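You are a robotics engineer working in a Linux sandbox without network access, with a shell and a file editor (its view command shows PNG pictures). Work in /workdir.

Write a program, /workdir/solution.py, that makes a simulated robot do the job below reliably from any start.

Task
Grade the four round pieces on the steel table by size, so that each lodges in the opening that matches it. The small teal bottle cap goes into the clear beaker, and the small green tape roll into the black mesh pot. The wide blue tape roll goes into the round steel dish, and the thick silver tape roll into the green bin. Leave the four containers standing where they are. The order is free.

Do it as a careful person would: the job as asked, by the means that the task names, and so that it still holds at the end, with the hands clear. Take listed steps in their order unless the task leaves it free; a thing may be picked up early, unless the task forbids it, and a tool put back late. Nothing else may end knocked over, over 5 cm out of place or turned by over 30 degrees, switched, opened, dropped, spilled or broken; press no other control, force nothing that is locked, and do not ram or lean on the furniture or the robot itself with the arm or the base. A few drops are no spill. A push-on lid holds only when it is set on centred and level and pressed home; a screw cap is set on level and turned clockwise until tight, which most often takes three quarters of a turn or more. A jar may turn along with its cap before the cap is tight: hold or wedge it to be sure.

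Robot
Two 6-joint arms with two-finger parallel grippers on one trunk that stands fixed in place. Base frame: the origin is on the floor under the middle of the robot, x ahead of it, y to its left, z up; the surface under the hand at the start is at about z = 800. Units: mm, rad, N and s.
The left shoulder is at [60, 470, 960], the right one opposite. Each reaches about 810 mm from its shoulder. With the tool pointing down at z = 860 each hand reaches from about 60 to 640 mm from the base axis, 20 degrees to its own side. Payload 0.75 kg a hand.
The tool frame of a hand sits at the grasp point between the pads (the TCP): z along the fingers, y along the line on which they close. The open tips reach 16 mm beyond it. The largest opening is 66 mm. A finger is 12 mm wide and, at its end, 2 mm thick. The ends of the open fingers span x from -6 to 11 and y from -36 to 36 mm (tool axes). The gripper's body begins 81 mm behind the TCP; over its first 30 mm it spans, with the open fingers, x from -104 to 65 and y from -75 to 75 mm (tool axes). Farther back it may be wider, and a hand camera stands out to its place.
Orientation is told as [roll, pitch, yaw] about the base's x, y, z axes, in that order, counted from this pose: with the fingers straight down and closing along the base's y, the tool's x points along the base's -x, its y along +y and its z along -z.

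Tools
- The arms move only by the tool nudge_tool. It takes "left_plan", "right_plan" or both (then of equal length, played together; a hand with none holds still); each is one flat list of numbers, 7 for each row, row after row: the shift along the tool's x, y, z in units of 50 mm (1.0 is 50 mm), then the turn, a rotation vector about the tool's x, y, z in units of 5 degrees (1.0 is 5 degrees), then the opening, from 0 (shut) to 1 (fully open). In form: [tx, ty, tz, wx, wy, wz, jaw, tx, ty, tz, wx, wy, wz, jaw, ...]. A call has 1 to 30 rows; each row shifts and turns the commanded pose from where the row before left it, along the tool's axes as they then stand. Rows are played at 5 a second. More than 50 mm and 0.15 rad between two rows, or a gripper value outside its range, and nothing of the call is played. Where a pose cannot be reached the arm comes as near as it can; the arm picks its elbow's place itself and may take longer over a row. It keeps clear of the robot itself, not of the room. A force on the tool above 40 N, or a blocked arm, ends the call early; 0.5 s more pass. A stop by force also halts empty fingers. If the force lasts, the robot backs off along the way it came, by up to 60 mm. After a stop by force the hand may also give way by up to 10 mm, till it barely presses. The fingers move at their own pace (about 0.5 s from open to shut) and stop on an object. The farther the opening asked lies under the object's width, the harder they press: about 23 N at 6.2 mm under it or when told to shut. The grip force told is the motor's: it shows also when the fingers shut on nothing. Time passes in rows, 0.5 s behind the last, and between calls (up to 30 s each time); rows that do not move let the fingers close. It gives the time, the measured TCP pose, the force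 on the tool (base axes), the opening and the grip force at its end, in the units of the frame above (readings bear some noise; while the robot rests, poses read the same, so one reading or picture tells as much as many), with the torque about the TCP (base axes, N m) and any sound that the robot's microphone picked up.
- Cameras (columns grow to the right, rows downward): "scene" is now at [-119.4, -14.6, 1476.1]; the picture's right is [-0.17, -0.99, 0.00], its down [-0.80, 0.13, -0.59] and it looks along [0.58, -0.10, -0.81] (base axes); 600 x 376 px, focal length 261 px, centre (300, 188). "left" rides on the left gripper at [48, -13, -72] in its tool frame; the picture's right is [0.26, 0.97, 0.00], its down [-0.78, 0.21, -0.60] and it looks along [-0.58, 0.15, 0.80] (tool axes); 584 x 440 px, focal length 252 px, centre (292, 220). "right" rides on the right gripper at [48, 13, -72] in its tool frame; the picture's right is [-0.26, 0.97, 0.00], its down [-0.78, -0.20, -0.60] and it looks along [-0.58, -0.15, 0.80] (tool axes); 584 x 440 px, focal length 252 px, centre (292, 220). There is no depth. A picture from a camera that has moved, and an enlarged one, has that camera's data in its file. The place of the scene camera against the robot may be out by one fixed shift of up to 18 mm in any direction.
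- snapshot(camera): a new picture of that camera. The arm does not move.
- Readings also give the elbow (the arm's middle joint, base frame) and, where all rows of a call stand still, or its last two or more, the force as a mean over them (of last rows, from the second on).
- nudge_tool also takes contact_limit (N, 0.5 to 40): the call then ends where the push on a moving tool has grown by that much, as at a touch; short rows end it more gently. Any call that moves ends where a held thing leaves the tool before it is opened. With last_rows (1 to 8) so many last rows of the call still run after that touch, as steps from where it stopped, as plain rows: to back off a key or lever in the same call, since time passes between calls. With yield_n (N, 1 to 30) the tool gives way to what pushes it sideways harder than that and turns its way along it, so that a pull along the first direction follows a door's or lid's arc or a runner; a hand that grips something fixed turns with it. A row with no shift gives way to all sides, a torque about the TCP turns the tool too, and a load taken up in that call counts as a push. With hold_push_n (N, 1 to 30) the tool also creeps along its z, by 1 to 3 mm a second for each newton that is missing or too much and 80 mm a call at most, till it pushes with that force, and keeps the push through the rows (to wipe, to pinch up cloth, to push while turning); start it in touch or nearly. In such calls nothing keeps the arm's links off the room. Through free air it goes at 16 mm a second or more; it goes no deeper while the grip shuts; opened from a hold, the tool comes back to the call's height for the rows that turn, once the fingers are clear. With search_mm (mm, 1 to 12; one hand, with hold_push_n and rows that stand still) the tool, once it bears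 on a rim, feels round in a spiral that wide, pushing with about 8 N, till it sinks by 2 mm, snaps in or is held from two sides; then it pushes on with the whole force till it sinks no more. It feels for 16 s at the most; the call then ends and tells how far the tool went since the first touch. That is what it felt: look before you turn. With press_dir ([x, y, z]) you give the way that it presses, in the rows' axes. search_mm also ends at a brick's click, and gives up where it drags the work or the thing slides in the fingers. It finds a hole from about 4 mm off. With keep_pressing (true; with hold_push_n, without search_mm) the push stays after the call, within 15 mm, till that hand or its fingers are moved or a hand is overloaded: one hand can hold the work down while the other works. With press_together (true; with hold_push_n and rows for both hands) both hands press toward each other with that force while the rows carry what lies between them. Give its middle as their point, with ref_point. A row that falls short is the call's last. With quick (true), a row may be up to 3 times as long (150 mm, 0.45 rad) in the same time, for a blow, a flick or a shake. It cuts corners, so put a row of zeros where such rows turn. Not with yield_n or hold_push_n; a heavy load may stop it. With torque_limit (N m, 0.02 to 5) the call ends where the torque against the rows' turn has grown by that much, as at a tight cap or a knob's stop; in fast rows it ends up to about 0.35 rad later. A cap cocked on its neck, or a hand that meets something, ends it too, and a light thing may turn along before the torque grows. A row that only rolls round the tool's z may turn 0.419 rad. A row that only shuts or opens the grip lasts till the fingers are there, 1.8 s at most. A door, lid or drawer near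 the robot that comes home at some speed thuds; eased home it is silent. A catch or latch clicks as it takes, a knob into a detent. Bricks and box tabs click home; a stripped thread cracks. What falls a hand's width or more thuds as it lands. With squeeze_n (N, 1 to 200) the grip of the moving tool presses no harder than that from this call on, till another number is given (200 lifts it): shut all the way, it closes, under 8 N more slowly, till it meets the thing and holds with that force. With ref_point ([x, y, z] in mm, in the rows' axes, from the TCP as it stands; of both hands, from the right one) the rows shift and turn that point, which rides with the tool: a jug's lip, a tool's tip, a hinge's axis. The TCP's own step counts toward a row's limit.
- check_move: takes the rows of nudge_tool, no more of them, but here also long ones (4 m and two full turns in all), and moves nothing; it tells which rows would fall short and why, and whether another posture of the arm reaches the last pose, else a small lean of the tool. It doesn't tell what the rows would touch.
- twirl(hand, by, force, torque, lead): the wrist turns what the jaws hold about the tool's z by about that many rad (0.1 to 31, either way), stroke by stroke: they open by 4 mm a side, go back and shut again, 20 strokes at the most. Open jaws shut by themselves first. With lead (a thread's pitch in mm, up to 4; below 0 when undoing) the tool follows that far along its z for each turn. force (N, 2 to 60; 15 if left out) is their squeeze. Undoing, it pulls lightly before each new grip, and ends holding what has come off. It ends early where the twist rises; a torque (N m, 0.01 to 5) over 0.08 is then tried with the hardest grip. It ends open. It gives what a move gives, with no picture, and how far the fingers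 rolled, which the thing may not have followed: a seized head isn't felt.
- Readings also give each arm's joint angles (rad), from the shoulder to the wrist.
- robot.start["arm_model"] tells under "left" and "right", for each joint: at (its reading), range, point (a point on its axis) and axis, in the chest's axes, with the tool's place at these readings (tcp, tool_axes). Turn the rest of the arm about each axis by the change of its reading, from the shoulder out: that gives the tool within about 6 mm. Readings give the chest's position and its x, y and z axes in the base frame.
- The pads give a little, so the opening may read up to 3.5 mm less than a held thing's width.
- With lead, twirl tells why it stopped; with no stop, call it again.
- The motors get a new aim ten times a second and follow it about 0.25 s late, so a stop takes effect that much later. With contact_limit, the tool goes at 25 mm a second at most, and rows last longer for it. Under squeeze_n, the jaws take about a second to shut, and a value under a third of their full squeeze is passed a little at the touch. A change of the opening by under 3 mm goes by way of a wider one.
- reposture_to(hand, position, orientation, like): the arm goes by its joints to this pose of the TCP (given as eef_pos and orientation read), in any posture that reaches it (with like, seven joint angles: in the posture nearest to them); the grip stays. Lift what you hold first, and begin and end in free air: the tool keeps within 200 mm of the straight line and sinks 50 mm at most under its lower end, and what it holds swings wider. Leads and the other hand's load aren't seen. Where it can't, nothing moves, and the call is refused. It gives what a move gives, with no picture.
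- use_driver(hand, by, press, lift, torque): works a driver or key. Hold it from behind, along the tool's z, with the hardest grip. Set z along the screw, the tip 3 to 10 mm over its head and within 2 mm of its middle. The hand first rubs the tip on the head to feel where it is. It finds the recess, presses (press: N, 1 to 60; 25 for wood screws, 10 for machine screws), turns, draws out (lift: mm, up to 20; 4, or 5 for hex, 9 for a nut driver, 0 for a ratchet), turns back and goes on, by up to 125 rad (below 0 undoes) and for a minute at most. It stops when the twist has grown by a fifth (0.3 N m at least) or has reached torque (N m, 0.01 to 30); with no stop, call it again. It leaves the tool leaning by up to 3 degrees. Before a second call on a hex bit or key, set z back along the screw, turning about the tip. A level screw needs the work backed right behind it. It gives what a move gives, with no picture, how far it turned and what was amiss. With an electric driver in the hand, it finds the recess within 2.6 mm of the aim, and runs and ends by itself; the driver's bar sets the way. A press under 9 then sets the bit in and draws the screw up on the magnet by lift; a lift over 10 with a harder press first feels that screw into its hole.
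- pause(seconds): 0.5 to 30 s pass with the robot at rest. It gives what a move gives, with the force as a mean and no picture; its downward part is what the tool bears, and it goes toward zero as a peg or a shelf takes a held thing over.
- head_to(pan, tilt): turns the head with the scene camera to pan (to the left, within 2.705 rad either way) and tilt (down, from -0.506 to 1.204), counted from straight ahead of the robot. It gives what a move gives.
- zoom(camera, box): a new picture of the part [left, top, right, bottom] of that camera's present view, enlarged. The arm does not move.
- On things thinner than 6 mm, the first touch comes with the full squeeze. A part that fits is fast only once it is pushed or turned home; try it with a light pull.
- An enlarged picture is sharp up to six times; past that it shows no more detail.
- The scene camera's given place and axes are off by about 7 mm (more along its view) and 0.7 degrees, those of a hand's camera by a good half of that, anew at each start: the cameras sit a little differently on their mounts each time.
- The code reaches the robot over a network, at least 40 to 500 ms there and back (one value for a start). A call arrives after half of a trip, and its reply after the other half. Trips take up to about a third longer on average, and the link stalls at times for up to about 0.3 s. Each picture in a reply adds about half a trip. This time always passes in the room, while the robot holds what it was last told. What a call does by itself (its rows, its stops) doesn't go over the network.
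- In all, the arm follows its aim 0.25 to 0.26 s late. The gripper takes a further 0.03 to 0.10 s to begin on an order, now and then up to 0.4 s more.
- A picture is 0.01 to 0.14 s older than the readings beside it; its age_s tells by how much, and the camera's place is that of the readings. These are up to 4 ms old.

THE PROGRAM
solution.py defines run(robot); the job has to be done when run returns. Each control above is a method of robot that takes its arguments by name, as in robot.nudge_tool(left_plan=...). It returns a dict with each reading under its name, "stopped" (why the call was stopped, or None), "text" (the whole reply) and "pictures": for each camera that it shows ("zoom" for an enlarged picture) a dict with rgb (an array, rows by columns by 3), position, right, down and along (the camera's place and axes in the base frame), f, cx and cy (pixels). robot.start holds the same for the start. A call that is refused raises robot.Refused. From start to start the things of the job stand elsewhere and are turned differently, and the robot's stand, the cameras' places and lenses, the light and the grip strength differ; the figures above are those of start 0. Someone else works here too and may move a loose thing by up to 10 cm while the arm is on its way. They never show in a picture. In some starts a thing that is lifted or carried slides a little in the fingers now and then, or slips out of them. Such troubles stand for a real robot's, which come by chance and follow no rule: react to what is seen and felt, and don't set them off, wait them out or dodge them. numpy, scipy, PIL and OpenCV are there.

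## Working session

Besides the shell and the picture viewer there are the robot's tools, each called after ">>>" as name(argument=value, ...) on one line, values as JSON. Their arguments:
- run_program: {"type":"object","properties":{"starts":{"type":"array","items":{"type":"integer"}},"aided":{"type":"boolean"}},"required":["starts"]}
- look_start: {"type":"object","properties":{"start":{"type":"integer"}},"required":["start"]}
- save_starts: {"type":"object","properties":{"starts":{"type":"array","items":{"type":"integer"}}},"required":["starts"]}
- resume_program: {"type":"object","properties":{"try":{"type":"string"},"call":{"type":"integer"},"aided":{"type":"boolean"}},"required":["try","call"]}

Start 0 reads:
clock: 0.0
left_eef_pos: [396.9, 469.3, 1107.4]
left_orientation: [0.001, 0.011, 0.0]
left_ft_force: [-0.1, 0.9, -1.0]
left_wrist_torque: [-0.01, -0.04, -0.05]
left_opening: 66.0
left_finger_force: 0.1
left_joint angles: [0.002, -0.058, 0.0, 1.48, -0.002, 1.73, 0.002]
left_elbow: [102.2, 469.9, 1262.9]
right_eef_pos: [384.0, -346.1, 1112.3]
right_orientation: [-0.004, 0.009, -0.002]
right_ft_force: [-0.9, -0.1, -0.1]
right_wrist_torque: [0.01, 0.02, 0.03]
right_opening: 66.0
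right_finger_force: 0.1
right_joint angles: [0.367, -0.021, 0.0, 1.422, 0.0, 1.751, 0.367]
right_elbow: [109.9, -451.0, 1261.1]
chest position: [0.1, 0.1, 960.1]
chest axes: [[1.0, -0.0002, 0.0], [0.0002, 1.0, 0.0], [0.0, 0.0, 1.0]]
head pan, tilt: [-0.166, 0.937]
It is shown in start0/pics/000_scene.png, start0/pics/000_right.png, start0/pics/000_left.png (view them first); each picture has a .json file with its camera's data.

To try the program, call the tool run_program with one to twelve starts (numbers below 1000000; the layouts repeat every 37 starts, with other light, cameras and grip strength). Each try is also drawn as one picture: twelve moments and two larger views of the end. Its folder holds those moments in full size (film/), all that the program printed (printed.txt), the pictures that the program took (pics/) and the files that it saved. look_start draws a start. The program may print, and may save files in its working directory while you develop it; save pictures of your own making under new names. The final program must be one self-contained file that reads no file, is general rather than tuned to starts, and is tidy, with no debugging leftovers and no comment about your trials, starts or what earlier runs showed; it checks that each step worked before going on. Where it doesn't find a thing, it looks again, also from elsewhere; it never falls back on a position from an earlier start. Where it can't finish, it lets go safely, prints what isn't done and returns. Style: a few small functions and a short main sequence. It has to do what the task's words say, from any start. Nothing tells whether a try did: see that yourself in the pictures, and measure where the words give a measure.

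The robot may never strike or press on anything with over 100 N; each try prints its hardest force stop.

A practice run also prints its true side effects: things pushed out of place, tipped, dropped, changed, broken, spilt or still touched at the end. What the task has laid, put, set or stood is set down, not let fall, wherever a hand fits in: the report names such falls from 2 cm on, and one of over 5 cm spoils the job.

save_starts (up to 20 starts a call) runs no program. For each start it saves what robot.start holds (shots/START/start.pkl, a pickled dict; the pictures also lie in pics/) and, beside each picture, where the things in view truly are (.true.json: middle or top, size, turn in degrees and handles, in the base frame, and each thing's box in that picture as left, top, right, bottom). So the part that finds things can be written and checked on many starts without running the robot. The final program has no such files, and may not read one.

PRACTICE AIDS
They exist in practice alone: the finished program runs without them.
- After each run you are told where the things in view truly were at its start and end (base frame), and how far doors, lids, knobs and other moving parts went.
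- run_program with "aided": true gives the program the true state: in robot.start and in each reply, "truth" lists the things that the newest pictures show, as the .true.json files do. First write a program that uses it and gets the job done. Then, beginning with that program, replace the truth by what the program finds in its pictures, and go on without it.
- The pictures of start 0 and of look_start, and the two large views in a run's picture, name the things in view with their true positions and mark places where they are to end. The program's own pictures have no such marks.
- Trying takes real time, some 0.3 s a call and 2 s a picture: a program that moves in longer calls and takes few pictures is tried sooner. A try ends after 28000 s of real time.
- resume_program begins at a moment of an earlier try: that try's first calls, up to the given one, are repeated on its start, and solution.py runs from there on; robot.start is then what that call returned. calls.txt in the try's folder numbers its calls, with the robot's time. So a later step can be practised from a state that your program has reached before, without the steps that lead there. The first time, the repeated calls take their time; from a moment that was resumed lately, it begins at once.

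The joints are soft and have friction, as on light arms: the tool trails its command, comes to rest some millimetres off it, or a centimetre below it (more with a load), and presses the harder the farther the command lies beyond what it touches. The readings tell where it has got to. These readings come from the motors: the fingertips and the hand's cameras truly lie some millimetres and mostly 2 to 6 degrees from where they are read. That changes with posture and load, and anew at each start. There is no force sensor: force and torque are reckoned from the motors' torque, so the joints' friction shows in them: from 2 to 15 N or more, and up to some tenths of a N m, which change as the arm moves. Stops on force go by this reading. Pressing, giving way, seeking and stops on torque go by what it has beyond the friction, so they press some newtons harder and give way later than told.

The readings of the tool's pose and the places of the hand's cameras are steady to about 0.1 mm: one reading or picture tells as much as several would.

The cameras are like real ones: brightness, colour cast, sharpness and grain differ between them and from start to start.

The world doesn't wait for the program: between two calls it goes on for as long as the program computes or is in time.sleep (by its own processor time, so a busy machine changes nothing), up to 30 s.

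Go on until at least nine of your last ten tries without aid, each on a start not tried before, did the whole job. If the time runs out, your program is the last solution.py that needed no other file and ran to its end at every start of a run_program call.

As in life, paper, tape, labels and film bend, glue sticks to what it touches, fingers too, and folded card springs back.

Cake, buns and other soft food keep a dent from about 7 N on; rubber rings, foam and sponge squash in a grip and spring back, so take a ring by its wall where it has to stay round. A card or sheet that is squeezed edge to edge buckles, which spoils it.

```bash
cd /workdir; ls -laR . | head -50; cat start0/pics/*.json; nproc; python3 -c "import cv2, scipy, numpy; print(cv2.__version__, scipy.__version__, numpy.__version__)"
```

```text
.:
total 16
drwxr-xr-x  4 agent agent 4096 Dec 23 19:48 .
drwxr-xr-x 22 root  root  4096 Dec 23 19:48 ..
drwxr-xr-x  2 agent agent 4096 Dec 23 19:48 pics
drwxr-xr-x  3 agent agent 4096 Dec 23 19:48 start0

./pics:
total 8
drwxr-xr-x 2 agent agent 4096 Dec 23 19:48 .
drwxr-xr-x 4 agent agent 4096 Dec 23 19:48 ..

./start0:
total 12
drwxr-xr-x 3 agent agent 4096 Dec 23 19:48 .
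drwxr-xr-x 4 agent agent 4096 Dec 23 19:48 ..
drwxr-xr-x 2 agent agent 4096 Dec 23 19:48 pics

./start0/pics:
total 1116
drwxr-xr-x 2 agent agent   4096 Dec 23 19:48 .
drwxr-xr-x 3 agent agent   4096 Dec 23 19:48 ..
-rw-r--r-- 1 agent agent    195 Jan  1  1970 000_left.json
-rw-r--r-- 1 agent agent 359190 Jan  1  1970 000_left.png
-rw-r--r-- 1 agent agent    198 Jan  1  1970 000_right.json
-rw-r--r-- 1 agent agent 375230 Jan  1  1970 000_right.png
-rw-r--r-- 1 agent agent    197 Jan  1  1970 000_scene.json
-rw-r--r-- 1 agent agent 381159 Jan  1  1970 000_scene.png
{"position": [349.3, 455.5, 1180.5], "right": [-0.2566, 0.9666, 0.0034], "down": [0.7798, 0.2049, 0.5915], "along": [0.571, 0.1544, -0.8064], "f": 251.7, "cx": 292.0, "cy": 220.0, "age_s": 0.046}{"position": [335.4, -331.4, 1184.6], "right": [0.257, 0.9664, -0.0049], "down": [0.7791, -0.2042, 0.5926], "along": [0.5717, -0.1562, -0.8055], "f": 251.7, "cx": 292.0, "cy": 220.0, "age_s": 0.032}{"position": [-119.4, -14.6, 1476.1], "right": [-0.165, -0.9863, 0.0], "down": [-0.7954, 0.1331, -0.5913], "along": [0.5832, -0.0976, -0.8064], "f": 260.8, "cx": 300.0, "cy": 188.0, "age_s": 0.026}2
4.12.0 1.16.1 2.3.5
```

View /workdir/start0/pics/000_scene.png

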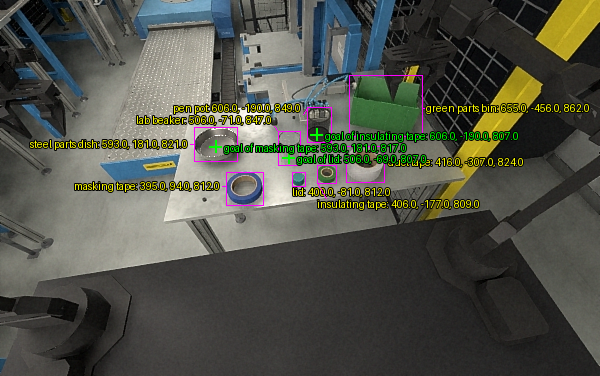

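View /workdir/start0/pics/000_right.png

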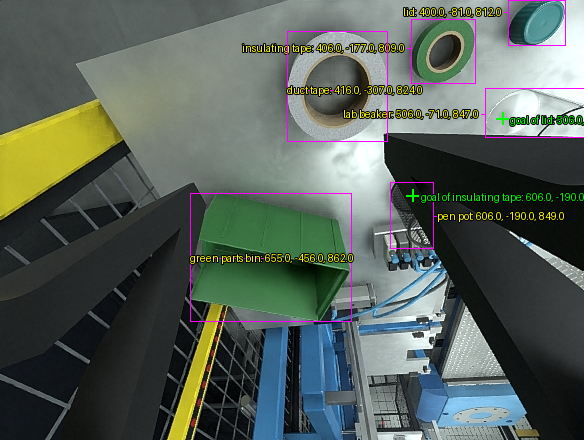

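View /workdir/start0/pics/000_left.png

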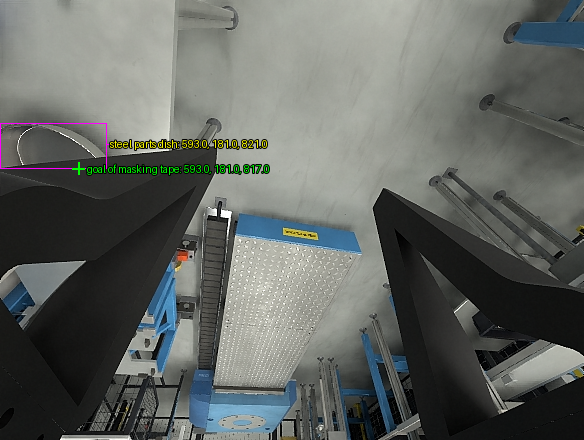

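>>> save_starts(starts=[0,1,2,3,4,5,6,7,8,9,10,11,12,13,14,15,16,17,18,19])

```text
shots/0: start.pkl, pics/000_scene.true.json, pics/000_right.true.json, pics/000_left.true.json
shots/1: start.pkl, pics/000_scene.true.json, pics/000_right.true.json, pics/000_left.true.json
shots/2: start.pkl, pics/000_scene.true.json, pics/000_right.true.json, pics/000_left.true.json
shots/3: start.pkl, pics/000_scene.true.json, pics/000_right.true.json, pics/000_left.true.json
shots/4: start.pkl, pics/000_scene.true.json, pics/000_right.true.json, pics/000_left.true.json
shots/5: start.pkl, pics/000_scene.true.json, pics/000_right.true.json, pics/000_left.true.json
shots/6: start.pkl, pics/000_scene.true.json, pics/000_right.true.json, pics/000_left.true.json
shots/7: start.pkl, pics/000_scene.true.json, pics/000_right.true.json, pics/000_left.true.json
shots/8: start.pkl, pics/000_scene.true.json, pics/000_right.true.json, pics/000_left.true.json
shots/9: start.pkl, pics/000_scene.true.json, pics/000_right.true.json, pics/000_left.true.json
shots/10: start.pkl, pics/000_scene.true.json, pics/000_right.true.json, pics/000_left.true.json
shots/11: start.pkl, pics/000_scene.true.json, pics/000_right.true.json, pics/000_left.true.json
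shots/12: start.pkl, pics/000_scene.true.json, pics/000_right.true.json, pics/000_left.true.json
shots/13: start.pkl, pics/000_scene.true.json, pics/000_right.true.json, pics/000_left.true.json
shots/14: start.pkl, pics/000_scene.true.json, pics/000_right.true.json, pics/000_left.true.json
shots/15: start.pkl, pics/000_scene.true.json, pics/000_right.true.json, pics/000_left.true.json
shots/16: start.pkl, pics/000_scene.true.json, pics/000_right.true.json, pics/000_left.true.json
shots/17: start.pkl, pics/000_scene.true.json, pics/000_right.true.json, pics/000_left.true.json
shots/18: start.pkl, pics/000_scene.true.json, pics/000_right.true.json, pics/000_left.true.json
shots/19: start.pkl, pics/000_scene.true.json, pics/000_right.true.json, pics/000_left.true.json
```

```bash
cd /workdir; ls -R shots/0; cat shots/0/pics/000_scene.true.json; echo; python3 -c "
import pickle,pprint
d=pickle.load(open('shots/0/start.pkl','rb'))
for k,v in d.items():
    if k=='pictures':
        for c,p in v.items(): print(c,{a:(b.shape if a=='rgb' else b) for a,b in p.items()})
    else: print(k, repr(v))
"
```

```text
shots/0:
pics
start.pkl

shots/0/pics:
000_left.json
000_left.png
000_left.true.json
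000_right.json
000_right.png
000_right.true.json
000_scene.json
000_scene.png
000_scene.true.json
{"time_s": 0.0, "things": [{"name": "lid", "centre": [400.0, -81.0, 812.0], "size": [40.0, 40.0, 24.0], "yaw": -90.0, "tilt": 0, "foot_top_z": [800.0, 824.0], "box": [292, 172, 305, 186]}, {"name": "lab beaker", "centre": [506.0, -71.0, 847.0], "size": [75.0, 71.0, 95.0], "yaw": 103.0, "tilt": 0, "foot_top_z": [800.0, 895.0], "box": [278, 131, 300, 165]}, {"name": "insulating tape", "centre": [406.0, -177.0, 809.0], "size": [62.0, 62.0, 19.0], "yaw": 130.0, "tilt": 0, "foot_top_z": [800.0, 819.0], "box": [317, 165, 336, 183]}, {"name": "pen pot", "centre": [606.0, -190.0, 849.0], "size": [80.0, 80.0, 98.0], "yaw": 35.0, "tilt": 0, "foot_top_z": [800.0, 898.0], "box": [307, 107, 331, 142]}, {"name": "masking tape", "centre": [395.0, 94.0, 812.0], "size": [112.0, 112.0, 25.0], "yaw": 61.0, "tilt": 0, "foot_top_z": [800.0, 825.0], "box": [226, 172, 263, 205]}, {"name": "steel parts dish", "centre": [593.0, 181.0, 821.0], "size": [150.0, 146.0, 42.0], "yaw": 38.0, "tilt": 0, "foot_top_z": [800.0, 842.0], "box": [194, 127, 237, 161]}, {"name": "duct tape", "centre": [416.0, -307.0, 824.0], "size": [115.0, 115.0, 48.0], "yaw": 14.0, "tilt": 0, "foot_top_z": [800.0, 848.0], "box": [346, 146, 384, 182]}, {"name": "green parts bin", "centre": [655.0, -456.0, 862.0], "size": [150.0, 235.0, 125.0], "yaw": -27.0, "tilt": 0, "foot_top_z": [800.0, 925.0], "handles": [[602.0, -558.0, 865.0]], "box": [349, 75, 422, 136]}]}
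stopped None
text 'clock: 0.0\nleft_eef_pos: [396.9, 469.3, 1107.4]\nleft_orientation: [0.001, 0.011, 0.0]\nleft_ft_force: [-0.1, 0.9, -1.0]\nleft_wrist_torque: [-0.01, -0.04, -0.05]\nleft_opening: 66.0\nleft_finger_force: 0.1\nleft_joint angles: [0.002, -0.058, 0.0, 1.48, -0.002, 1.73, 0.002]\nleft_elbow: [102.2, 469.9, 1262.9]\nright_eef_pos: [384.0, -346.1, 1112.3]\nright_orientation: [-0.004, 0.009, -0.002]\nright_ft_force: [-0.9, -0.1, -0.1]\nright_wrist_torque: [0.01, 0.02, 0.03]\nright_opening: 66.0\nright_finger_force: 0.1\nright_joint angles: [0.367, -0.021, 0.0, 1.422, 0.0, 1.751, 0.367]\nright_elbow: [109.9, -451.0, 1261.1]\nchest position: [0.1, 0.1, 960.1]\nchest axes: [[1.0, -0.0002, 0.0], [0.0002, 1.0, 0.0], [0.0, 0.0, 1.0]]\nhead pan, tilt: [-0.166, 0.937]'
clock 0.0
left_eef_pos [396.9, 469.3, 1107.4]
left_orientation [0.001, 0.011, 0.0]
left_ft_force [-0.1, 0.9, -1.0]
left_wrist_torque [-0.01, -0.04, -0.05]
left_opening 66.0
left_finger_force 0.1
left_joint angles [0.002, -0.058, 0.0, 1.48, -0.002, 1.73, 0.002]
left_elbow [102.2, 469.9, 1262.9]
right_eef_pos [384.0, -346.1, 1112.3]
right_orientation [-0.004, 0.009, -0.002]
right_ft_force [-0.9, -0.1, -0.1]
right_wrist_torque [0.01, 0.02, 0.03]
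right_opening 66.0
right_finger_force 0.1
right_joint angles [0.367, -0.021, 0.0, 1.422, 0.0, 1.751, 0.367]
right_elbow [109.9, -451.0, 1261.1]
chest position [0.1, 0.1, 960.1]
chest axes [[1.0, -0.0002, 0.0], [0.0002, 1.0, 0.0], [0.0, 0.0, 1.0]]
head pan, tilt [-0.166, 0.937]
scene {'position': array([-119.4,  -14.6, 1476.1]), 'right': array([-0.165 , -0.9863,  0.    ]), 'down': array([-0.7954,  0.1331, -0.5913]), 'along': array([ 0.5832, -0.0976, -0.8064]), 'f': 260.8, 'cx': 300.0, 'cy': 188.0, 'age_s': 0.026, 'rgb': (376, 600, 3)}
right {'position': array([ 335.4, -331.4, 1184.6]), 'right': array([ 0.257 ,  0.9664, -0.0049]), 'down': array([ 0.7791, -0.2042,  0.5926]), 'along': array([ 0.5717, -0.1562, -0.8055]), 'f': 251.7, 'cx': 292.0, 'cy': 220.0, 'age_s': 0.032, 'rgb': (440, 584, 3)}
left {'position': array([ 349.3,  455.5, 1180.5]), 'right': array([-0.2566,  0.9666,  0.0034]), 'down': array([0.7798, 0.2049, 0.5915]), 'along': array([ 0.571 ,  0.1544, -0.8064]), 'f': 251.7, 'cx': 292.0, 'cy': 220.0, 'age_s': 0.046, 'rgb': (440, 584, 3)}
arm_model {'left': {'at': [0.00227, -0.05777, 0.0, 1.48074, -0.00122, 1.7291, 0.00192], 'range': [[-3.05433, 3.05433], [-1.81514, 1.22173], [0.0, 0.0], [0.03491, 3.10669], [-3.05433, 3.05433], [-1.8326, 2.19911], [-3.05433, 3.05433]], 'point': [[60.0, 470.0, -48.1], [60.0, 470.0, 0.0], [60.0, 470.0, 0.0], [102.2, 469.9, 302.9], [300.0, 469.5, 332.4], [398.9, 469.2, 347.1], [397.8, 469.4, 242.3]], 'axis': [[0.0, 0.0, -1.0], [0.0022, 1.0, 0.0], [0.0, 0.0, 0.0], [0.0022, 1.0, 0.0], [-0.9891, 0.0022, -0.1471], [0.0021, 1.0, 0.0012], [0.0105, -0.0012, 0.9999]], 'slides': [False, False, False, False, False, False, False], 'tcp': [396.9, 469.5, 147.3], 'tool_axes': [[-1.0, -0.0006, 0.0098], [-0.0006, 1.0, 0.0012], [-0.0098, 0.0012, -1.0]]},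 'right': {'at': [0.36565, -0.02094, 0.0, 1.42192, 0.0, 1.75074, 0.36582], 'range': [[-3.05433, 3.05433], [-1.81514, 1.22173], [0.0, 0.0], [0.03491, 3.10669], [-3.05433, 3.05433], [-1.8326, 2.19911], [-3.05433, 3.05433]], 'point': [[60.0, -470.0, -48.0], [60.0, -470.0, 0.0], [60.0, -470.0, 0.0], [109.7, -451.0, 301.2], [293.8, -380.5, 335.0], [385.9, -345.2, 351.8], [384.9, -345.6, 247.1]], 'axis': [[0.0, 0.0, 1.0], [-0.3576, 0.9339, 0.0], [0.0, 0.0, 0.0], [-0.3576, 0.9339, 0.0], [0.9205, 0.3525, 0.1689], [-0.3576, 0.9339, -0.0001], [-0.0095, -0.0037, -0.9999]], 'slides': [False, False, False, False, False, False, False], 'tcp': [384.1, -346.0, 152.1], 'tool_axes': [[-1.0, 0.001, 0.0087], [0.001, 1.0, -0.0037], [-0.0087, -0.0037, -1.0]]}}
```

```bash
cd /workdir; python3 -c "
import pickle,json
for s in range(20):
    d=pickle.load(open(f'shots/{s}/start.pkl','rb'))
    print(s,d['left_eef_pos'],d['right_eef_pos'],d['head pan, tilt'],d['pictures']['scene']['position'],d['pictures']['scene']['f'],d['pictures']['left']['f'],d['pictures']['right']['f'], d['chest position'])
    for t in json.load(open(f'shots/{s}/pics/000_scene.true.json'))['things']:
        print('    ',t['name'].ljust(18),t['centre'],t['size'],t['yaw'],t['foot_top_z'])
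"
python3 -c "
import pickle,numpy as np
from PIL import Image
ims=[pickle.load(open(f'/workdir/shots/{s}/start.pkl','rb'))['pictures']['scene']['rgb'] for s in range(20)]
ims=[i[40:260,130:480] for i in ims]
M=np.vstack([np.hstack(ims[r*4:r*4+4]) for r in range(5)])
Image.fromarray(M).save('/workdir/pics/m_scene.png')
"
```

```text
0 [396.9, 469.3, 1107.4] [384.0, -346.1, 1112.3] [-0.166, 0.937] [-119.4  -14.6 1476.1] 260.8 251.7 251.7 [0.1, 0.1, 960.1]
     lid                [400.0, -81.0, 812.0] [40.0, 40.0, 24.0] -90.0 [800.0, 824.0]
     lab beaker         [506.0, -71.0, 847.0] [75.0, 71.0, 95.0] 103.0 [800.0, 895.0]
     insulating tape    [406.0, -177.0, 809.0] [62.0, 62.0, 19.0] 130.0 [800.0, 819.0]
     pen pot            [606.0, -190.0, 849.0] [80.0, 80.0, 98.0] 35.0 [800.0, 898.0]
     masking tape       [395.0, 94.0, 812.0] [112.0, 112.0, 25.0] 61.0 [800.0, 825.0]
     steel parts dish   [593.0, 181.0, 821.0] [150.0, 146.0, 42.0] 38.0 [800.0, 842.0]
     duct tape          [416.0, -307.0, 824.0] [115.0, 115.0, 48.0] 14.0 [800.0, 848.0]
     green parts bin    [655.0, -456.0, 862.0] [150.0, 235.0, 125.0] -27.0 [800.0, 925.0]
1 [276.5, 88.7, 1110.6] [293.2, -199.7, 1146.8] [-0.155, 0.812] [-110.   -15.2 1487.9] 238.1 251.7 251.7 [0.0, -0.1, 960.1]
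     lid                [400.0, 10.0, 812.0] [40.0, 40.0, 24.0] -90.0 [800.0, 824.0]
     lab beaker         [591.0, 22.0, 847.0] [75.0, 71.0, 95.0] -61.0 [800.0, 895.0]
     insulating tape    [411.0, -223.0, 809.0] [62.0, 62.0, 19.0] -121.0 [800.0, 819.0]
     pen pot            [507.0, -96.0, 849.0] [80.0, 80.0, 98.0] 175.0 [800.0, 898.0]
     masking tape       [410.0, 134.0, 812.0] [112.0, 112.0, 25.0] -92.0 [800.0, 825.0]
     steel parts dish   [635.0, 227.0, 821.0] [150.0, 146.0, 42.0] 23.0 [800.0, 842.0]
     duct tape          [382.0, -411.0, 824.0] [115.0, 115.0, 48.0] -43.0 [800.0, 848.0]
     green parts bin    [615.0, -391.0, 862.0] [150.0, 235.0, 125.0] 169.0 [800.0, 925.0]
2 [263.5, 121.5, 1111.1] [260.5, -127.7, 1111.0] [-0.22, 0.838] [-113.   -21.  1485.3] 246.7 251.7 251.7 [-0.2, -0.0, 960.1]
     lid                [350.0, 39.0, 812.0] [40.0, 40.0, 24.0] -90.0 [800.0, 824.0]
     lab beaker         [562.0, 58.0, 847.0] [75.0, 71.0, 95.0] 171.0 [800.0, 895.0]
     insulating tape    [381.0, -165.0, 809.0] [62.0, 62.0, 19.0] -63.0 [800.0, 819.0]
     pen pot            [514.0, -60.0, 849.0] [80.0, 80.0, 98.0] -64.0 [800.0, 898.0]
     masking tape       [336.0, 280.0, 812.0] [112.0, 112.0, 25.0] 129.0 [800.0, 825.0]
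     steel parts dish   [542.0, 250.0, 821.0] [150.0, 146.0, 42.0] -60.0 [800.0, 842.0]
     duct tape          [354.0, -299.0, 824.0] [115.0, 115.0, 48.0] -85.0 [800.0, 848.0]
     green parts bin    [611.0, -336.0, 862.0] [150.0, 235.0, 125.0] -177.0 [800.0, 925.0]
3 [397.3, 469.6, 1137.6] [282.3, -214.4, 1141.4] [-0.337, 0.826] [-115.2  -32.1 1486.6] 253.2 251.7 251.7 [0.0, 0.2, 959.9]
     lid                [350.0, -71.0, 812.0] [40.0, 40.0, 24.0] -90.0 [800.0, 824.0]
     lab beaker         [456.0, -78.0, 847.0] [75.0, 71.0, 95.0] 141.0 [800.0, 895.0]
     insulating tape    [370.0, -212.0, 809.0] [62.0, 62.0, 19.0] 137.0 [800.0, 819.0]
     pen pot            [540.0, -195.0, 849.0] [80.0, 80.0, 98.0] 1.0 [800.0, 898.0]
     masking tape       [348.0, 115.0, 812.0] [112.0, 112.0, 25.0] 63.0 [800.0, 825.0]
     steel parts dish   [566.0, 177.0, 821.0] [150.0, 146.0, 42.0] -18.0 [800.0, 842.0]
     duct tape          [336.0, -518.0, 824.0] [115.0, 115.0, 48.0] 1.0 [800.0, 848.0]
     green parts bin    [571.0, -346.0, 862.0] [150.0, 235.0, 125.0] -102.0 [800.0, 925.0]
4 [273.3, 98.5, 1110.9] [299.2, -190.6, 1111.4] [-0.075, 0.857] [-112.4   -7.1 1483.5] 256.4 251.7 251.7 [0.0, -0.0, 959.9]
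     lid                [300.0, 22.0, 812.0] [40.0, 40.0, 24.0] -90.0 [800.0, 824.0]
     lab beaker         [419.0, 77.0, 847.0] [75.0, 71.0, 95.0] -4.0 [800.0, 895.0]
     insulating tape    [319.0, -75.0, 809.0] [62.0, 62.0, 19.0] -133.0 [800.0, 819.0]
     pen pot            [510.0, -62.0, 849.0] [80.0, 80.0, 98.0] 93.0 [800.0, 898.0]
     masking tape       [326.0, 309.0, 812.0] [112.0, 112.0, 25.0] -71.0 [800.0, 825.0]
     steel parts dish   [562.0, 115.0, 821.0] [150.0, 146.0, 42.0] -13.0 [800.0, 842.0]
     duct tape          [285.0, -336.0, 824.0] [115.0, 115.0, 48.0] 70.0 [800.0, 848.0]
     green parts bin    [531.0, -388.0, 862.0] [150.0, 235.0, 125.0] 76.0 [800.0, 925.0]
5 [266.5, 114.8, 1111.0] [273.9, -94.8, 1111.3] [-0.009, 0.864] [-1.1260e+02 -8.0000e-01  1.4829e+03] 243.9 251.7 251.7 [-0.1, 0.0, 959.9]
     lid                [350.0, 97.0, 812.0] [40.0, 40.0, 24.0] -90.0 [800.0, 824.0]
     lab beaker         [480.0, -29.0, 847.0] [75.0, 71.0, 95.0] 113.0 [800.0, 895.0]
     insulating tape    [347.0, -58.0, 809.0] [62.0, 62.0, 19.0] -163.0 [800.0, 819.0]
     pen pot            [590.0, 5.0, 849.0] [80.0, 80.0, 98.0] 6.0 [800.0, 898.0]
     masking tape       [341.0, 253.0, 812.0] [112.0, 112.0, 25.0] -168.0 [800.0, 825.0]
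     steel parts dish   [586.0, 249.0, 821.0] [150.0, 146.0, 42.0] -88.0 [800.0, 842.0]
     duct tape          [347.0, -259.0, 824.0] [115.0, 115.0, 48.0] -43.0 [800.0, 848.0]
     green parts bin    [521.0, -254.0, 862.0] [150.0, 235.0, 125.0] -1.0 [800.0, 925.0]
6 [287.2, 45.9, 1109.9] [335.3, -249.9, 1111.8] [-0.291, 0.775] [-110.8  -28.9 1491.5] 311.9 251.7 251.7 [-0.2, -0.1, 960.0]
     lid                [350.0, -87.0, 812.0] [40.0, 40.0, 24.0] -90.0 [800.0, 824.0]
     lab beaker         [597.0, -63.0, 847.0] [75.0, 71.0, 95.0] -2.0 [800.0, 895.0]
     insulating tape    [350.0, -165.0, 809.0] [62.0, 62.0, 19.0] 107.0 [800.0, 819.0]
     pen pot            [524.0, -280.0, 849.0] [80.0, 80.0, 98.0] 102.0 [800.0, 898.0]
     masking tape       [323.0, 48.0, 812.0] [112.0, 112.0, 25.0] -173.0 [800.0, 825.0]
     steel parts dish   [542.0, 115.0, 821.0] [150.0, 146.0, 42.0] -174.0 [800.0, 842.0]
     duct tape          [339.0, -333.0, 824.0] [115.0, 115.0, 48.0] 51.0 [800.0, 848.0]
     green parts bin    [573.0, -498.0, 862.0] [150.0, 235.0, 125.0] 99.0 [800.0, 925.0]
7 [271.4, 101.8, 1110.8] [264.9, -119.7, 1111.7] [-0.169, 0.857] [-113.4  -16.  1483.5] 299.8 251.7 251.7 [-0.1, -0.1, 959.8]
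     lid                [350.0, 22.0, 812.0] [40.0, 40.0, 24.0] -90.0 [800.0, 824.0]
     lab beaker         [460.0, 78.0, 847.0] [75.0, 71.0, 95.0] 82.0 [800.0, 895.0]
     insulating tape    [319.0, -95.0, 809.0] [62.0, 62.0, 19.0] 68.0 [800.0, 819.0]
     pen pot            [552.0, -65.0, 849.0] [80.0, 80.0, 98.0] 174.0 [800.0, 898.0]
     masking tape       [389.0, 241.0, 812.0] [112.0, 112.0, 25.0] -161.0 [800.0, 825.0]
     steel parts dish   [633.0, 187.0, 821.0] [150.0, 146.0, 42.0] 84.0 [800.0, 842.0]
     duct tape          [330.0, -386.0, 824.0] [115.0, 115.0, 48.0] -103.0 [800.0, 848.0]
     green parts bin    [629.0, -350.0, 862.0] [150.0, 235.0, 125.0] 63.0 [800.0, 925.0]
8 [283.2, 65.4, 1111.2] [313.8, -164.3, 1111.7] [-0.117, 0.778] [-107.4  -11.7 1491.3] 254.1 251.7 251.7 [0.1, -0.1, 960.1]
     lid                [350.0, 30.0, 812.0] [40.0, 40.0, 24.0] -90.0 [800.0, 824.0]
     lab beaker         [467.0, 51.0, 847.0] [75.0, 71.0, 95.0] -93.0 [800.0, 895.0]
     insulating tape    [345.0, -131.0, 809.0] [62.0, 62.0, 19.0] -145.0 [800.0, 819.0]
     pen pot            [544.0, -57.0, 849.0] [80.0, 80.0, 98.0] 102.0 [800.0, 898.0]
     masking tape       [326.0, 196.0, 812.0] [112.0, 112.0, 25.0] -137.0 [800.0, 825.0]
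     steel parts dish   [620.0, 176.0, 821.0] [150.0, 146.0, 42.0] 73.0 [800.0, 842.0]
     duct tape          [329.0, -248.0, 824.0] [115.0, 115.0, 48.0] -1.0 [800.0, 848.0]
     green parts bin    [509.0, -405.0, 862.0] [150.0, 235.0, 125.0] -179.0 [800.0, 925.0]
9 [287.7, 206.0, 1112.5] [286.5, -45.8, 1110.3] [0.099, 0.822] [-110.1    9.6 1487. ] 230.8 251.7 251.7 [-0.1, -0.1, 959.9]
     lid                [350.0, 161.0, 812.0] [40.0, 40.0, 24.0] -90.0 [800.0, 824.0]
     lab beaker         [470.0, 173.0, 847.0] [75.0, 71.0, 95.0] -90.0 [800.0, 895.0]
     insulating tape    [357.0, -19.0, 809.0] [62.0, 62.0, 19.0] -46.0 [800.0, 819.0]
     pen pot            [477.0, 75.0, 849.0] [80.0, 80.0, 98.0] 2.0 [800.0, 898.0]
     masking tape       [335.0, 301.0, 812.0] [112.0, 112.0, 25.0] 98.0 [800.0, 825.0]
     steel parts dish   [499.0, 312.0, 821.0] [150.0, 146.0, 42.0] -85.0 [800.0, 842.0]
     duct tape          [324.0, -185.0, 824.0] [115.0, 115.0, 48.0] 24.0 [800.0, 848.0]
     green parts bin    [516.0, -168.0, 862.0] [150.0, 235.0, 125.0] 10.0 [800.0, 925.0]
10 [278.2, 83.3, 1110.3] [336.3, -249.2, 1111.7] [-0.18, 0.822] [-111.2  -17.4 1486.9] 310.3 251.7 251.7 [0.1, 0.2, 960.0]
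     lid                [350.0, -1.0, 812.0] [40.0, 40.0, 24.0] -90.0 [800.0, 824.0]
     lab beaker         [596.0, 20.0, 847.0] [75.0, 71.0, 95.0] -32.0 [800.0, 895.0]
     insulating tape    [340.0, -111.0, 809.0] [62.0, 62.0, 19.0] 126.0 [800.0, 819.0]
     pen pot            [452.0, -31.0, 849.0] [80.0, 80.0, 98.0] -106.0 [800.0, 898.0]
     masking tape       [422.0, 140.0, 812.0] [112.0, 112.0, 25.0] 145.0 [800.0, 825.0]
     steel parts dish   [621.0, 255.0, 821.0] [150.0, 146.0, 42.0] 5.0 [800.0, 842.0]
     duct tape          [373.0, -446.0, 824.0] [115.0, 115.0, 48.0] -172.0 [800.0, 848.0]
     green parts bin    [624.0, -350.0, 862.0] [150.0, 235.0, 125.0] -89.0 [800.0, 925.0]
11 [262.0, 125.3, 1111.1] [258.7, -130.5, 1112.0] [0.003, 0.705] [-1.0230e+02  3.0000e-01  1.4988e+03] 272.0 251.7 251.7 [-0.1, 0.0, 959.9]
     lid                [315.0, 70.0, 812.0] [40.0, 40.0, 24.0] -90.0 [800.0, 824.0]
     lab beaker         [430.0, 149.0, 847.0] [75.0, 71.0, 95.0] -104.0 [800.0, 895.0]
     insulating tape    [391.0, -17.0, 809.0] [62.0, 62.0, 19.0] -99.0 [800.0, 819.0]
     pen pot            [522.0, -30.0, 849.0] [80.0, 80.0, 98.0] -5.0 [800.0, 898.0]
     masking tape       [311.0, 265.0, 812.0] [112.0, 112.0, 25.0] -91.0 [800.0, 825.0]
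     steel parts dish   [582.0, 235.0, 821.0] [150.0, 146.0, 42.0] -102.0 [800.0, 842.0]
     duct tape          [315.0, -268.0, 824.0] [115.0, 115.0, 48.0] 178.0 [800.0, 848.0]
     green parts bin    [524.0, -340.0, 862.0] [150.0, 235.0, 125.0] 134.0 [800.0, 925.0]
12 [285.6, 53.8, 1110.1] [353.5, -269.7, 1111.9] [-0.061, 0.962] [-120.2   -5.3 1474. ] 239.8 251.7 251.7 [-0.2, 0.2, 960.1]
     lid                [300.0, -12.0, 812.0] [40.0, 40.0, 24.0] -90.0 [800.0, 824.0]
     lab beaker         [531.0, -78.0, 847.0] [75.0, 71.0, 95.0] -67.0 [800.0, 895.0]
     insulating tape    [299.0, -108.0, 809.0] [62.0, 62.0, 19.0] 125.0 [800.0, 819.0]
     pen pot            [402.0, -86.0, 849.0] [80.0, 80.0, 98.0] -79.0 [800.0, 898.0]
     masking tape       [268.0, 161.0, 812.0] [112.0, 112.0, 25.0] -3.0 [800.0, 825.0]
     steel parts dish   [454.0, 247.0, 821.0] [150.0, 146.0, 42.0] 100.0 [800.0, 842.0]
     duct tape          [270.0, -335.0, 824.0] [115.0, 115.0, 48.0] -79.0 [800.0, 848.0]
     green parts bin    [506.0, -332.0, 862.0] [150.0, 235.0, 125.0] 107.0 [800.0, 925.0]
13 [281.3, 73.2, 1110.2] [327.8, -260.2, 1112.6] [-0.154, 0.784] [-108.2  -15.2 1490.8] 253.3 251.7 251.7 [-0.0, 0.1, 960.1]
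     lid                [300.0, 3.0, 812.0] [40.0, 40.0, 24.0] -90.0 [800.0, 824.0]
     lab beaker         [521.0, -44.0, 847.0] [75.0, 71.0, 95.0] 6.0 [800.0, 895.0]
     insulating tape    [246.0, -108.0, 809.0] [62.0, 62.0, 19.0] 83.0 [800.0, 819.0]
     pen pot            [392.0, -91.0, 849.0] [80.0, 80.0, 98.0] -170.0 [800.0, 898.0]
     masking tape       [308.0, 188.0, 812.0] [112.0, 112.0, 25.0] -102.0 [800.0, 825.0]
     steel parts dish   [603.0, 155.0, 821.0] [150.0, 146.0, 42.0] 43.0 [800.0, 842.0]
     duct tape          [299.0, -365.0, 824.0] [115.0, 115.0, 48.0] -82.0 [800.0, 848.0]
     green parts bin    [529.0, -338.0, 862.0] [150.0, 235.0, 125.0] -34.0 [800.0, 925.0]
14 [281.2, 72.7, 1110.5] [286.7, -208.4, 1112.7] [-0.435, 0.956] [-127.7  -36.8 1474.5] 282.6 251.7 251.7 [-0.0, 0.0, 960.2]
     lid                [350.0, -42.0, 812.0] [40.0, 40.0, 24.0] -90.0 [800.0, 824.0]
     lab beaker         [583.0, -33.0, 847.0] [75.0, 71.0, 95.0] 150.0 [800.0, 895.0]
     insulating tape    [343.0, -120.0, 809.0] [62.0, 62.0, 19.0] 135.0 [800.0, 819.0]
     pen pot            [454.0, -163.0, 849.0] [80.0, 80.0, 98.0] -18.0 [800.0, 898.0]
     masking tape       [341.0, 120.0, 812.0] [112.0, 112.0, 25.0] -47.0 [800.0, 825.0]
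     steel parts dish   [543.0, 154.0, 821.0] [150.0, 146.0, 42.0] -176.0 [800.0, 842.0]
     duct tape          [344.0, -448.0, 824.0] [115.0, 115.0, 48.0] 44.0 [800.0, 848.0]
     green parts bin    [534.0, -345.0, 862.0] [150.0, 235.0, 125.0] 1.0 [800.0, 925.0]
15 [272.1, 101.4, 1110.2] [303.7, -182.8, 1141.8] [-0.281, 0.834] [-114.2  -26.7 1485.6] 262.9 251.7 251.7 [-0.1, 0.0, 960.0]
     lid                [300.0, 50.0, 812.0] [40.0, 40.0, 24.0] -90.0 [800.0, 824.0]
     lab beaker         [397.0, 74.0, 847.0] [75.0, 71.0, 95.0] -162.0 [800.0, 895.0]
     insulating tape    [277.0, -116.0, 809.0] [62.0, 62.0, 19.0] 174.0 [800.0, 819.0]
     pen pot            [507.0, -49.0, 849.0] [80.0, 80.0, 98.0] -131.0 [800.0, 898.0]
     masking tape       [277.0, 231.0, 812.0] [112.0, 112.0, 25.0] -151.0 [800.0, 825.0]
     steel parts dish   [578.0, 162.0, 821.0] [150.0, 146.0, 42.0] 84.0 [800.0, 842.0]
     duct tape          [296.0, -286.0, 824.0] [115.0, 115.0, 48.0] -10.0 [800.0, 848.0]
     green parts bin    [508.0, -323.0, 862.0] [150.0, 235.0, 125.0] 82.0 [800.0, 925.0]
16 [266.4, 114.7, 1110.7] [263.2, -121.2, 1111.2] [0.061, 0.89] [-114.6    5.7 1480.4] 285.7 251.7 251.7 [0.1, -0.1, 960.1]
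     lid                [400.0, 14.0, 812.0] [40.0, 40.0, 24.0] -90.0 [800.0, 824.0]
     lab beaker         [527.0, 109.0, 847.0] [75.0, 71.0, 95.0] 83.0 [800.0, 895.0]
     insulating tape    [413.0, -81.0, 809.0] [62.0, 62.0, 19.0] -151.0 [800.0, 819.0]
     pen pot            [639.0, -45.0, 849.0] [80.0, 80.0, 98.0] 164.0 [800.0, 898.0]
     masking tape       [441.0, 233.0, 812.0] [112.0, 112.0, 25.0] -8.0 [800.0, 825.0]
     steel parts dish   [710.0, 126.0, 821.0] [150.0, 146.0, 42.0] -43.0 [800.0, 842.0]
     duct tape          [383.0, -316.0, 824.0] [115.0, 115.0, 48.0] -112.0 [800.0, 848.0]
     green parts bin    [594.0, -425.0, 862.0] [150.0, 235.0, 125.0] -176.0 [800.0, 925.0]
17 [285.1, 56.4, 1110.4] [299.6, -292.6, 1156.0] [-0.014, 0.922] [-1.1680e+02 -1.3000e+00  1.4777e+03] 252.8 251.7 251.7 [0.1, -0.2, 960.0]
     lid                [300.0, -57.0, 812.0] [40.0, 40.0, 24.0] -90.0 [800.0, 824.0]
     lab beaker         [524.0, -141.0, 847.0] [75.0, 71.0, 95.0] -107.0 [800.0, 895.0]
     insulating tape    [301.0, -142.0, 809.0] [62.0, 62.0, 19.0] 14.0 [800.0, 819.0]
     pen pot            [443.0, -26.0, 849.0] [80.0, 80.0, 98.0] -57.0 [800.0, 898.0]
     masking tape       [288.0, 92.0, 812.0] [112.0, 112.0, 25.0] 13.0 [800.0, 825.0]
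     steel parts dish   [464.0, 227.0, 821.0] [150.0, 146.0, 42.0] 89.0 [800.0, 842.0]
     duct tape          [298.0, -421.0, 824.0] [115.0, 115.0, 48.0] 17.0 [800.0, 848.0]
     green parts bin    [543.0, -482.0, 862.0] [150.0, 235.0, 125.0] 7.0 [800.0, 925.0]
18 [295.7, 195.7, 1147.7] [279.7, -77.4, 1110.5] [-0.038, 0.888] [-114.4   -3.5 1480.7] 288.9 251.7 251.7 [0.0, 0.1, 960.0]
     lid                [350.0, 114.0, 812.0] [40.0, 40.0, 24.0] -90.0 [800.0, 824.0]
     lab beaker         [560.0, 122.0, 847.0] [75.0, 71.0, 95.0] 73.0 [800.0, 895.0]
     insulating tape    [331.0, 17.0, 809.0] [62.0, 62.0, 19.0] -45.0 [800.0, 819.0]
     pen pot            [448.0, 72.0, 849.0] [80.0, 80.0, 98.0] 64.0 [800.0, 898.0]
     masking tape       [356.0, 212.0, 812.0] [112.0, 112.0, 25.0] 79.0 [800.0, 825.0]
     steel parts dish   [520.0, 264.0, 821.0] [150.0, 146.0, 42.0] -90.0 [800.0, 842.0]
     duct tape          [334.0, -149.0, 824.0] [115.0, 115.0, 48.0] -69.0 [800.0, 848.0]
     green parts bin    [532.0, -173.0, 862.0] [150.0, 235.0, 125.0] 4.0 [800.0, 925.0]
19 [282.9, 66.4, 1110.2] [302.9, -183.2, 1112.0] [-0.398, 0.949] [-125.9  -34.  1475.1] 258.0 251.7 251.7 [-0.0, 0.0, 960.0]
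     lid                [350.0, -52.0, 812.0] [40.0, 40.0, 24.0] -90.0 [800.0, 824.0]
     lab beaker         [593.0, -39.0, 847.0] [75.0, 71.0, 95.0] 8.0 [800.0, 895.0]
     insulating tape    [431.0, -45.0, 809.0] [62.0, 62.0, 19.0] -139.0 [800.0, 819.0]
     pen pot            [538.0, -153.0, 849.0] [80.0, 80.0, 98.0] -9.0 [800.0, 898.0]
     masking tape       [356.0, 97.0, 812.0] [112.0, 112.0, 25.0] -49.0 [800.0, 825.0]
     steel parts dish   [581.0, 161.0, 821.0] [150.0, 146.0, 42.0] -135.0 [800.0, 842.0]
     duct tape          [331.0, -429.0, 824.0] [115.0, 115.0, 48.0] -27.0 [800.0, 848.0]
     green parts bin    [547.0, -389.0, 862.0] [150.0, 235.0, 125.0] -165.0 [800.0, 925.0]
```

View /workdir/pics/m_scene.png

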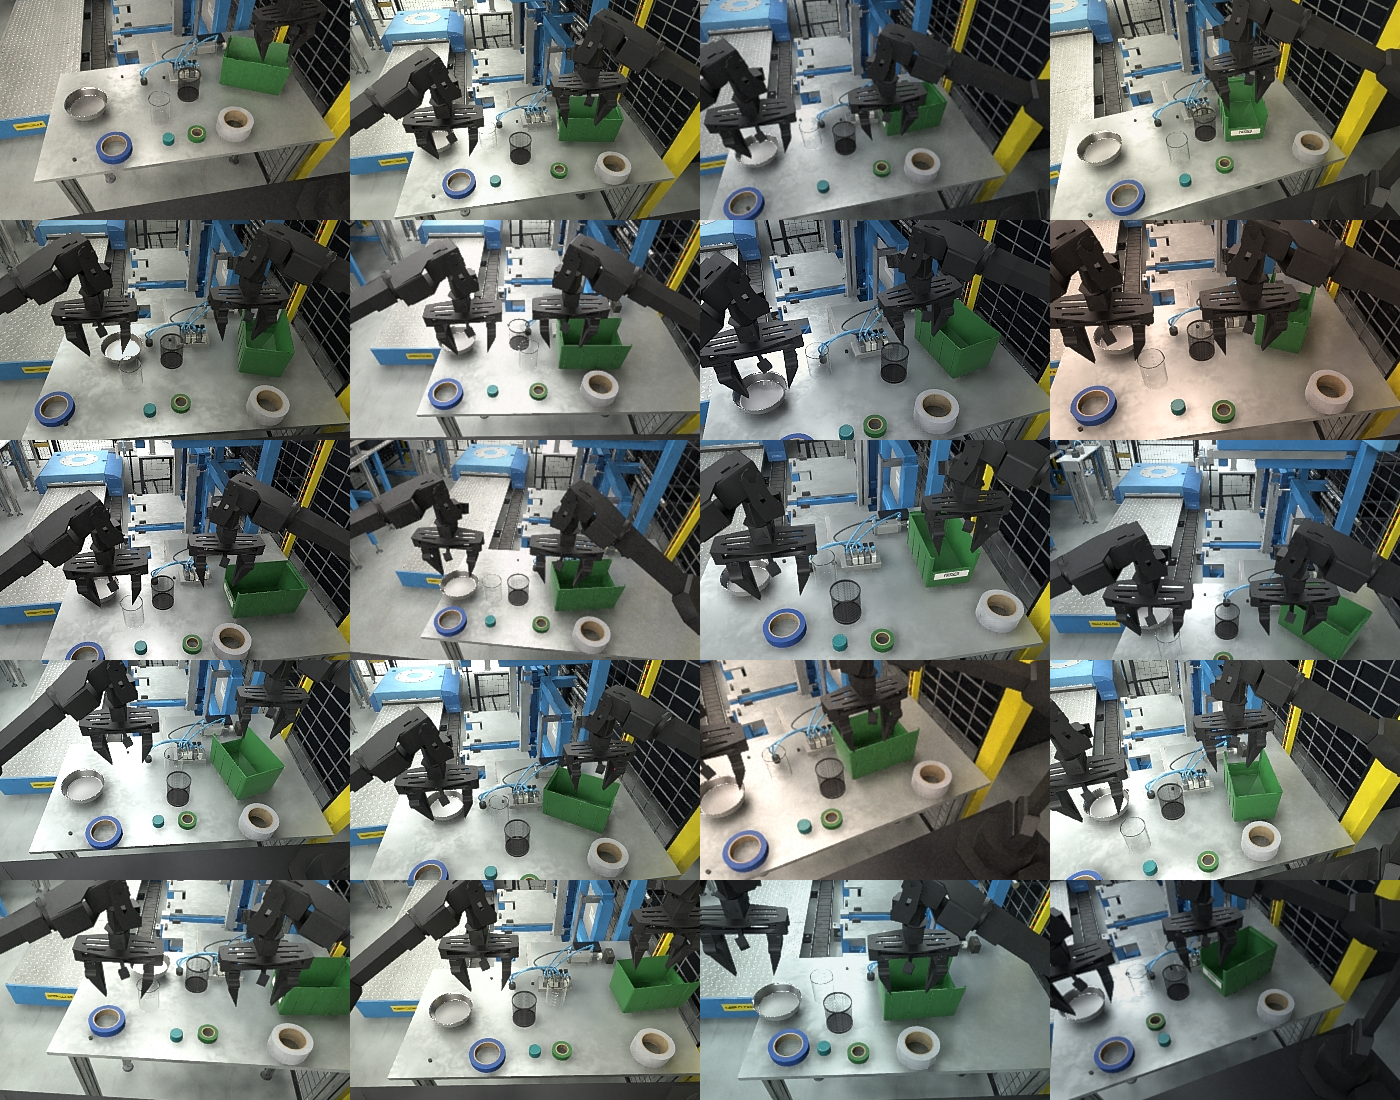

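```bash
mkdir -p /workdir/dev && cd /workdir && cat > solution.py <<'EOF'
import numpy as np, time, pickle
from scipy.spatial.transform import Rotation as Rot
R0=np.diag([-1.,1,-1])
def pose(r,h):
    return np.array(r[h+'_eef_pos']), Rot.from_euler('xyz',r[h+'_orientation']).as_matrix()@R0
def rows(p,R,p1,R1,jaw,step=40,astep=0.12):
    rv=Rot.from_matrix(R.T@R1).as_rotvec()
    n=int(max(1,np.ceil(np.linalg.norm(p1-p)/step),np.ceil(np.linalg.norm(rv)/astep)))
    out=[];Rc=R
    for i in range(n):
        out+=list(Rc.T@(p1-p)/n/50)+list(np.degrees(rv)/n/5)+[jaw]
        Rc=Rc@Rot.from_rotvec(rv/n).as_matrix()
    return [float(v) for v in out]
def E(r,p,y): return Rot.from_euler('xyz',[r,p,y],degrees=True).as_matrix()@R0
def show(tag,r):
    print('==',tag,list(r.keys()),list(r['pictures'].keys()) if 'pictures' in r else None); print(r['text'])
def run(robot):
    r=robot.start
    print(r.get('truth'))
    r=robot.zoom(camera='scene',box=[220,160,400,215]); show('zoom',r)
    print({k:(v.shape if k=='rgb' else v) for k,v in r['pictures']['zoom'].items()})
    r=robot.zoom(camera='scene',box=[260,95,350,175]); show('zoom',r)
    print({k:(v.shape if k=='rgb' else v) for k,v in r['pictures']['zoom'].items()})
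    r=robot.zoom(camera='scene',box=[180,110,280,210])
    r=robot.zoom(camera='scene',box=[335,65,435,190])
    p,R=pose(robot.start,'left')
    p1=np.array([300.,100,1000]);R1=E(0,0,0)
    r=robot.nudge_tool(left_plan=rows(p,R,p1,R1,1)); show('move',r)
    for i in range(2):
        r=robot.nudge_tool(left_plan=[0,0,0,0,0,0,1]); show('still',r)
    def ztool(r):
        c=r['pictures'].get('scene') or robot.snapshot(camera='scene')['pictures']['scene']
        p,R=pose(r,'left'); d=p-R[:,2]*50-c['position']
        u=c['cx']+c['f']*(d@c['right'])/(d@c['along']); v=c['cy']+c['f']*(d@c['down'])/(d@c['along'])
        robot.zoom(camera='scene',box=[int(u-55),int(v-45),int(u+55),int(v+45)])
    ztool(r)
    R2=E(0,-50,0);p2=np.array([330.,100,1130])
    r=robot.check_move(left_plan=rows(p1,R1,p2,R2,1)); show('check',r)
    R2=E(0,-90,0)@Rot.from_rotvec([0,0,0]).as_matrix()
    r=robot.nudge_tool(left_plan=rows(p1,R1,p2,R2,1)); show('move',r); ztool(r)
    r=robot.nudge_tool(left_plan=[0,0,0,0,0,0,0.6]); show('move',r); ztool(r)
    r=robot.nudge_tool(left_plan=[0,0,0,0,0,0,0.0]); show('move',r); ztool(r)
    R3=R2@Rot.from_rotvec([0,0,np.pi/2]).as_matrix()
    r=robot.nudge_tool(left_plan=rows(p2,R2,p2,R3,0)); show('move',r); ztool(r)
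    r=robot.pause(seconds=0.5); show('pause',r)
    r=robot.head_to(pan=0,tilt=0.9); show('head',r)
EOF
```

```text
(no output)
```

>>> run_program(starts=[0], aided=true)

```text
start 0: the program ran to its end; ended at 27 s after 24 calls; force stops 0; side effects: none; picture: runs/002_start0/film.png
truly, at the start (base frame, mm): lid middle [400.0, -81.0, 812.0], turned -90.0 degrees; lab beaker middle [506.0, -71.0, 847.0], turned 103.0 degrees; insulating tape middle [406.0, -177.0, 809.0], turned 130.0 degrees; pen pot middle [606.0, -190.0, 849.0], turned 35.0 degrees; masking tape middle [395.0, 94.0, 812.0], turned 61.0 degrees; steel parts dish middle [593.0, 181.0, 821.0], turned 38.0 degrees; duct tape middle [416.0, -307.0, 824.0], turned 14.0 degrees; green parts bin middle [655.0, -456.0, 862.0], turned -27.0 degrees
truly, at the end (base frame, mm): lid middle [400.0, -81.0, 812.0], turned -90.0 degrees; lab beaker middle [506.0, -71.0, 847.0], turned 103.0 degrees; insulating tape middle [406.0, -177.0, 809.0], turned 130.0 degrees; pen pot middle [606.0, -190.0, 849.0], turned 35.0 degrees; masking tape middle [395.0, 94.0, 812.0], turned 61.0 degrees; steel parts dish middle [593.0, 181.0, 821.0], turned 38.0 degrees; duct tape middle [416.0, -307.0, 824.0], turned 14.0 degrees; green parts bin middle [655.0, -456.0, 862.0], turned -27.0 degrees
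1]
chest axes: [[1.0, 0.0, 0.0], [0.0, 1.0, 0.0], [0.0, 0.0, 1.0]]
head pan, tilt: [-0.166, 0.937]
== pause ['stopped', 'text', 'clock', 'left_eef_pos', 'left_orientation', 'left_ft_force', 'left_mean force', 'left_wrist_torque', 'left_opening', 'left_finger_force', 'left_joint angles', 'left_elbow', 'right_eef_pos', 'right_orientation', 'right_ft_force', 'right_mean force', 'right_wrist_torque', 'right_opening', 'right_finger_force', 'right_joint angles', 'right_elbow', 'chest position', 'chest axes', 'head pan, tilt', 'truth', 'pictures'] []
clock: 25.0
left_eef_pos: [329.5, 99.9, 1129.2]
left_orientation: [1.581, 0.009, -1.571]
left_ft_force: [-0.5, 1.3, 2.4]
left_mean force: [-0.62, 1.34, 2.37]
left_wrist_torque: [0.01, -0.01, -0.04]
left_opening: 0.0
left_finger_force: 18.0
left_joint angles: [1.384, 0.145, 0.0, 1.843, -1.656, 1.405, 0.415]
left_elbow: [79.1, 370.0, 1247.8]
right_eef_pos: [383.7, -345.7, 1112.2]
right_orientation: [-0.004, 0.009, 0.0]
right_ft_force: [1.3, 1.3, -0.3]
right_mean force: [1.03, 0.04, 0.12]
right_wrist_torque: [0.05, 0.04, 0.02]
right_opening: 66.0
right_finger_force: 0.0
right_joint angles: [0.368, -0.021, 0.0, 1.424, 0.0, 1.751, 0.367]
right_elbow: [109.0, -450.8, 1260.9]
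chest position: [0.1, 0.1, 960.1]
chest axes: [[1.0, 0.0, 0.0], [0.0, 1.0, 0.0], [0.0, 0.0, 1.0]]
head pan, tilt: [-0.166, 0.937]
== head ['stopped', 'text', 'clock', 'left_eef_pos', 'left_orientation', 'left_ft_force', 'left_wrist_torque', 'left_opening', 'left_finger_force', 'left_joint angles', 'left_elbow', 'right_eef_pos', 'right_orientation', 'right_ft_force', 'right_wrist_torque', 'right_opening', 'right_finger_force', 'right_joint angles', 'right_elbow', 'chest position', 'chest axes', 'head pan, tilt', 'truth', 'pictures'] []
clock: 26.6
left_eef_pos: [329.5, 99.9, 1129.0]
left_orientation: [1.581, 0.009, -1.571]
left_ft_force: [-0.1, 1.0, 2.2]
left_wrist_torque: [0.04, -0.01, 0.0]
left_opening: 0.0
left_finger_force: 18.0
left_joint angles: [1.384, 0.145, 0.0, 1.843, -1.656, 1.405, 0.415]
left_elbow: [79.1, 370.0, 1247.8]
right_eef_pos: [383.7, -345.7, 1112.2]
right_orientation: [-0.004, 0.009, 0.0]
right_ft_force: [1.3, 0.7, 0.3]
right_wrist_torque: [0.03, 0.03, 0.06]
right_opening: 66.0
right_finger_force: 0.2
right_joint angles: [0.368, -0.021, 0.0, 1.424, 0.0, 1.751, 0.367]
right_elbow: [109.0, -450.8, 1260.9]
chest position: [0.1, 0.1, 960.1]
chest axes: [[1.0, 0.0, 0.0], [0.0, 1.0, 0.0], [0.0, 0.0, 1.0]]
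head pan, tilt: [-0.002, 0.902]
```

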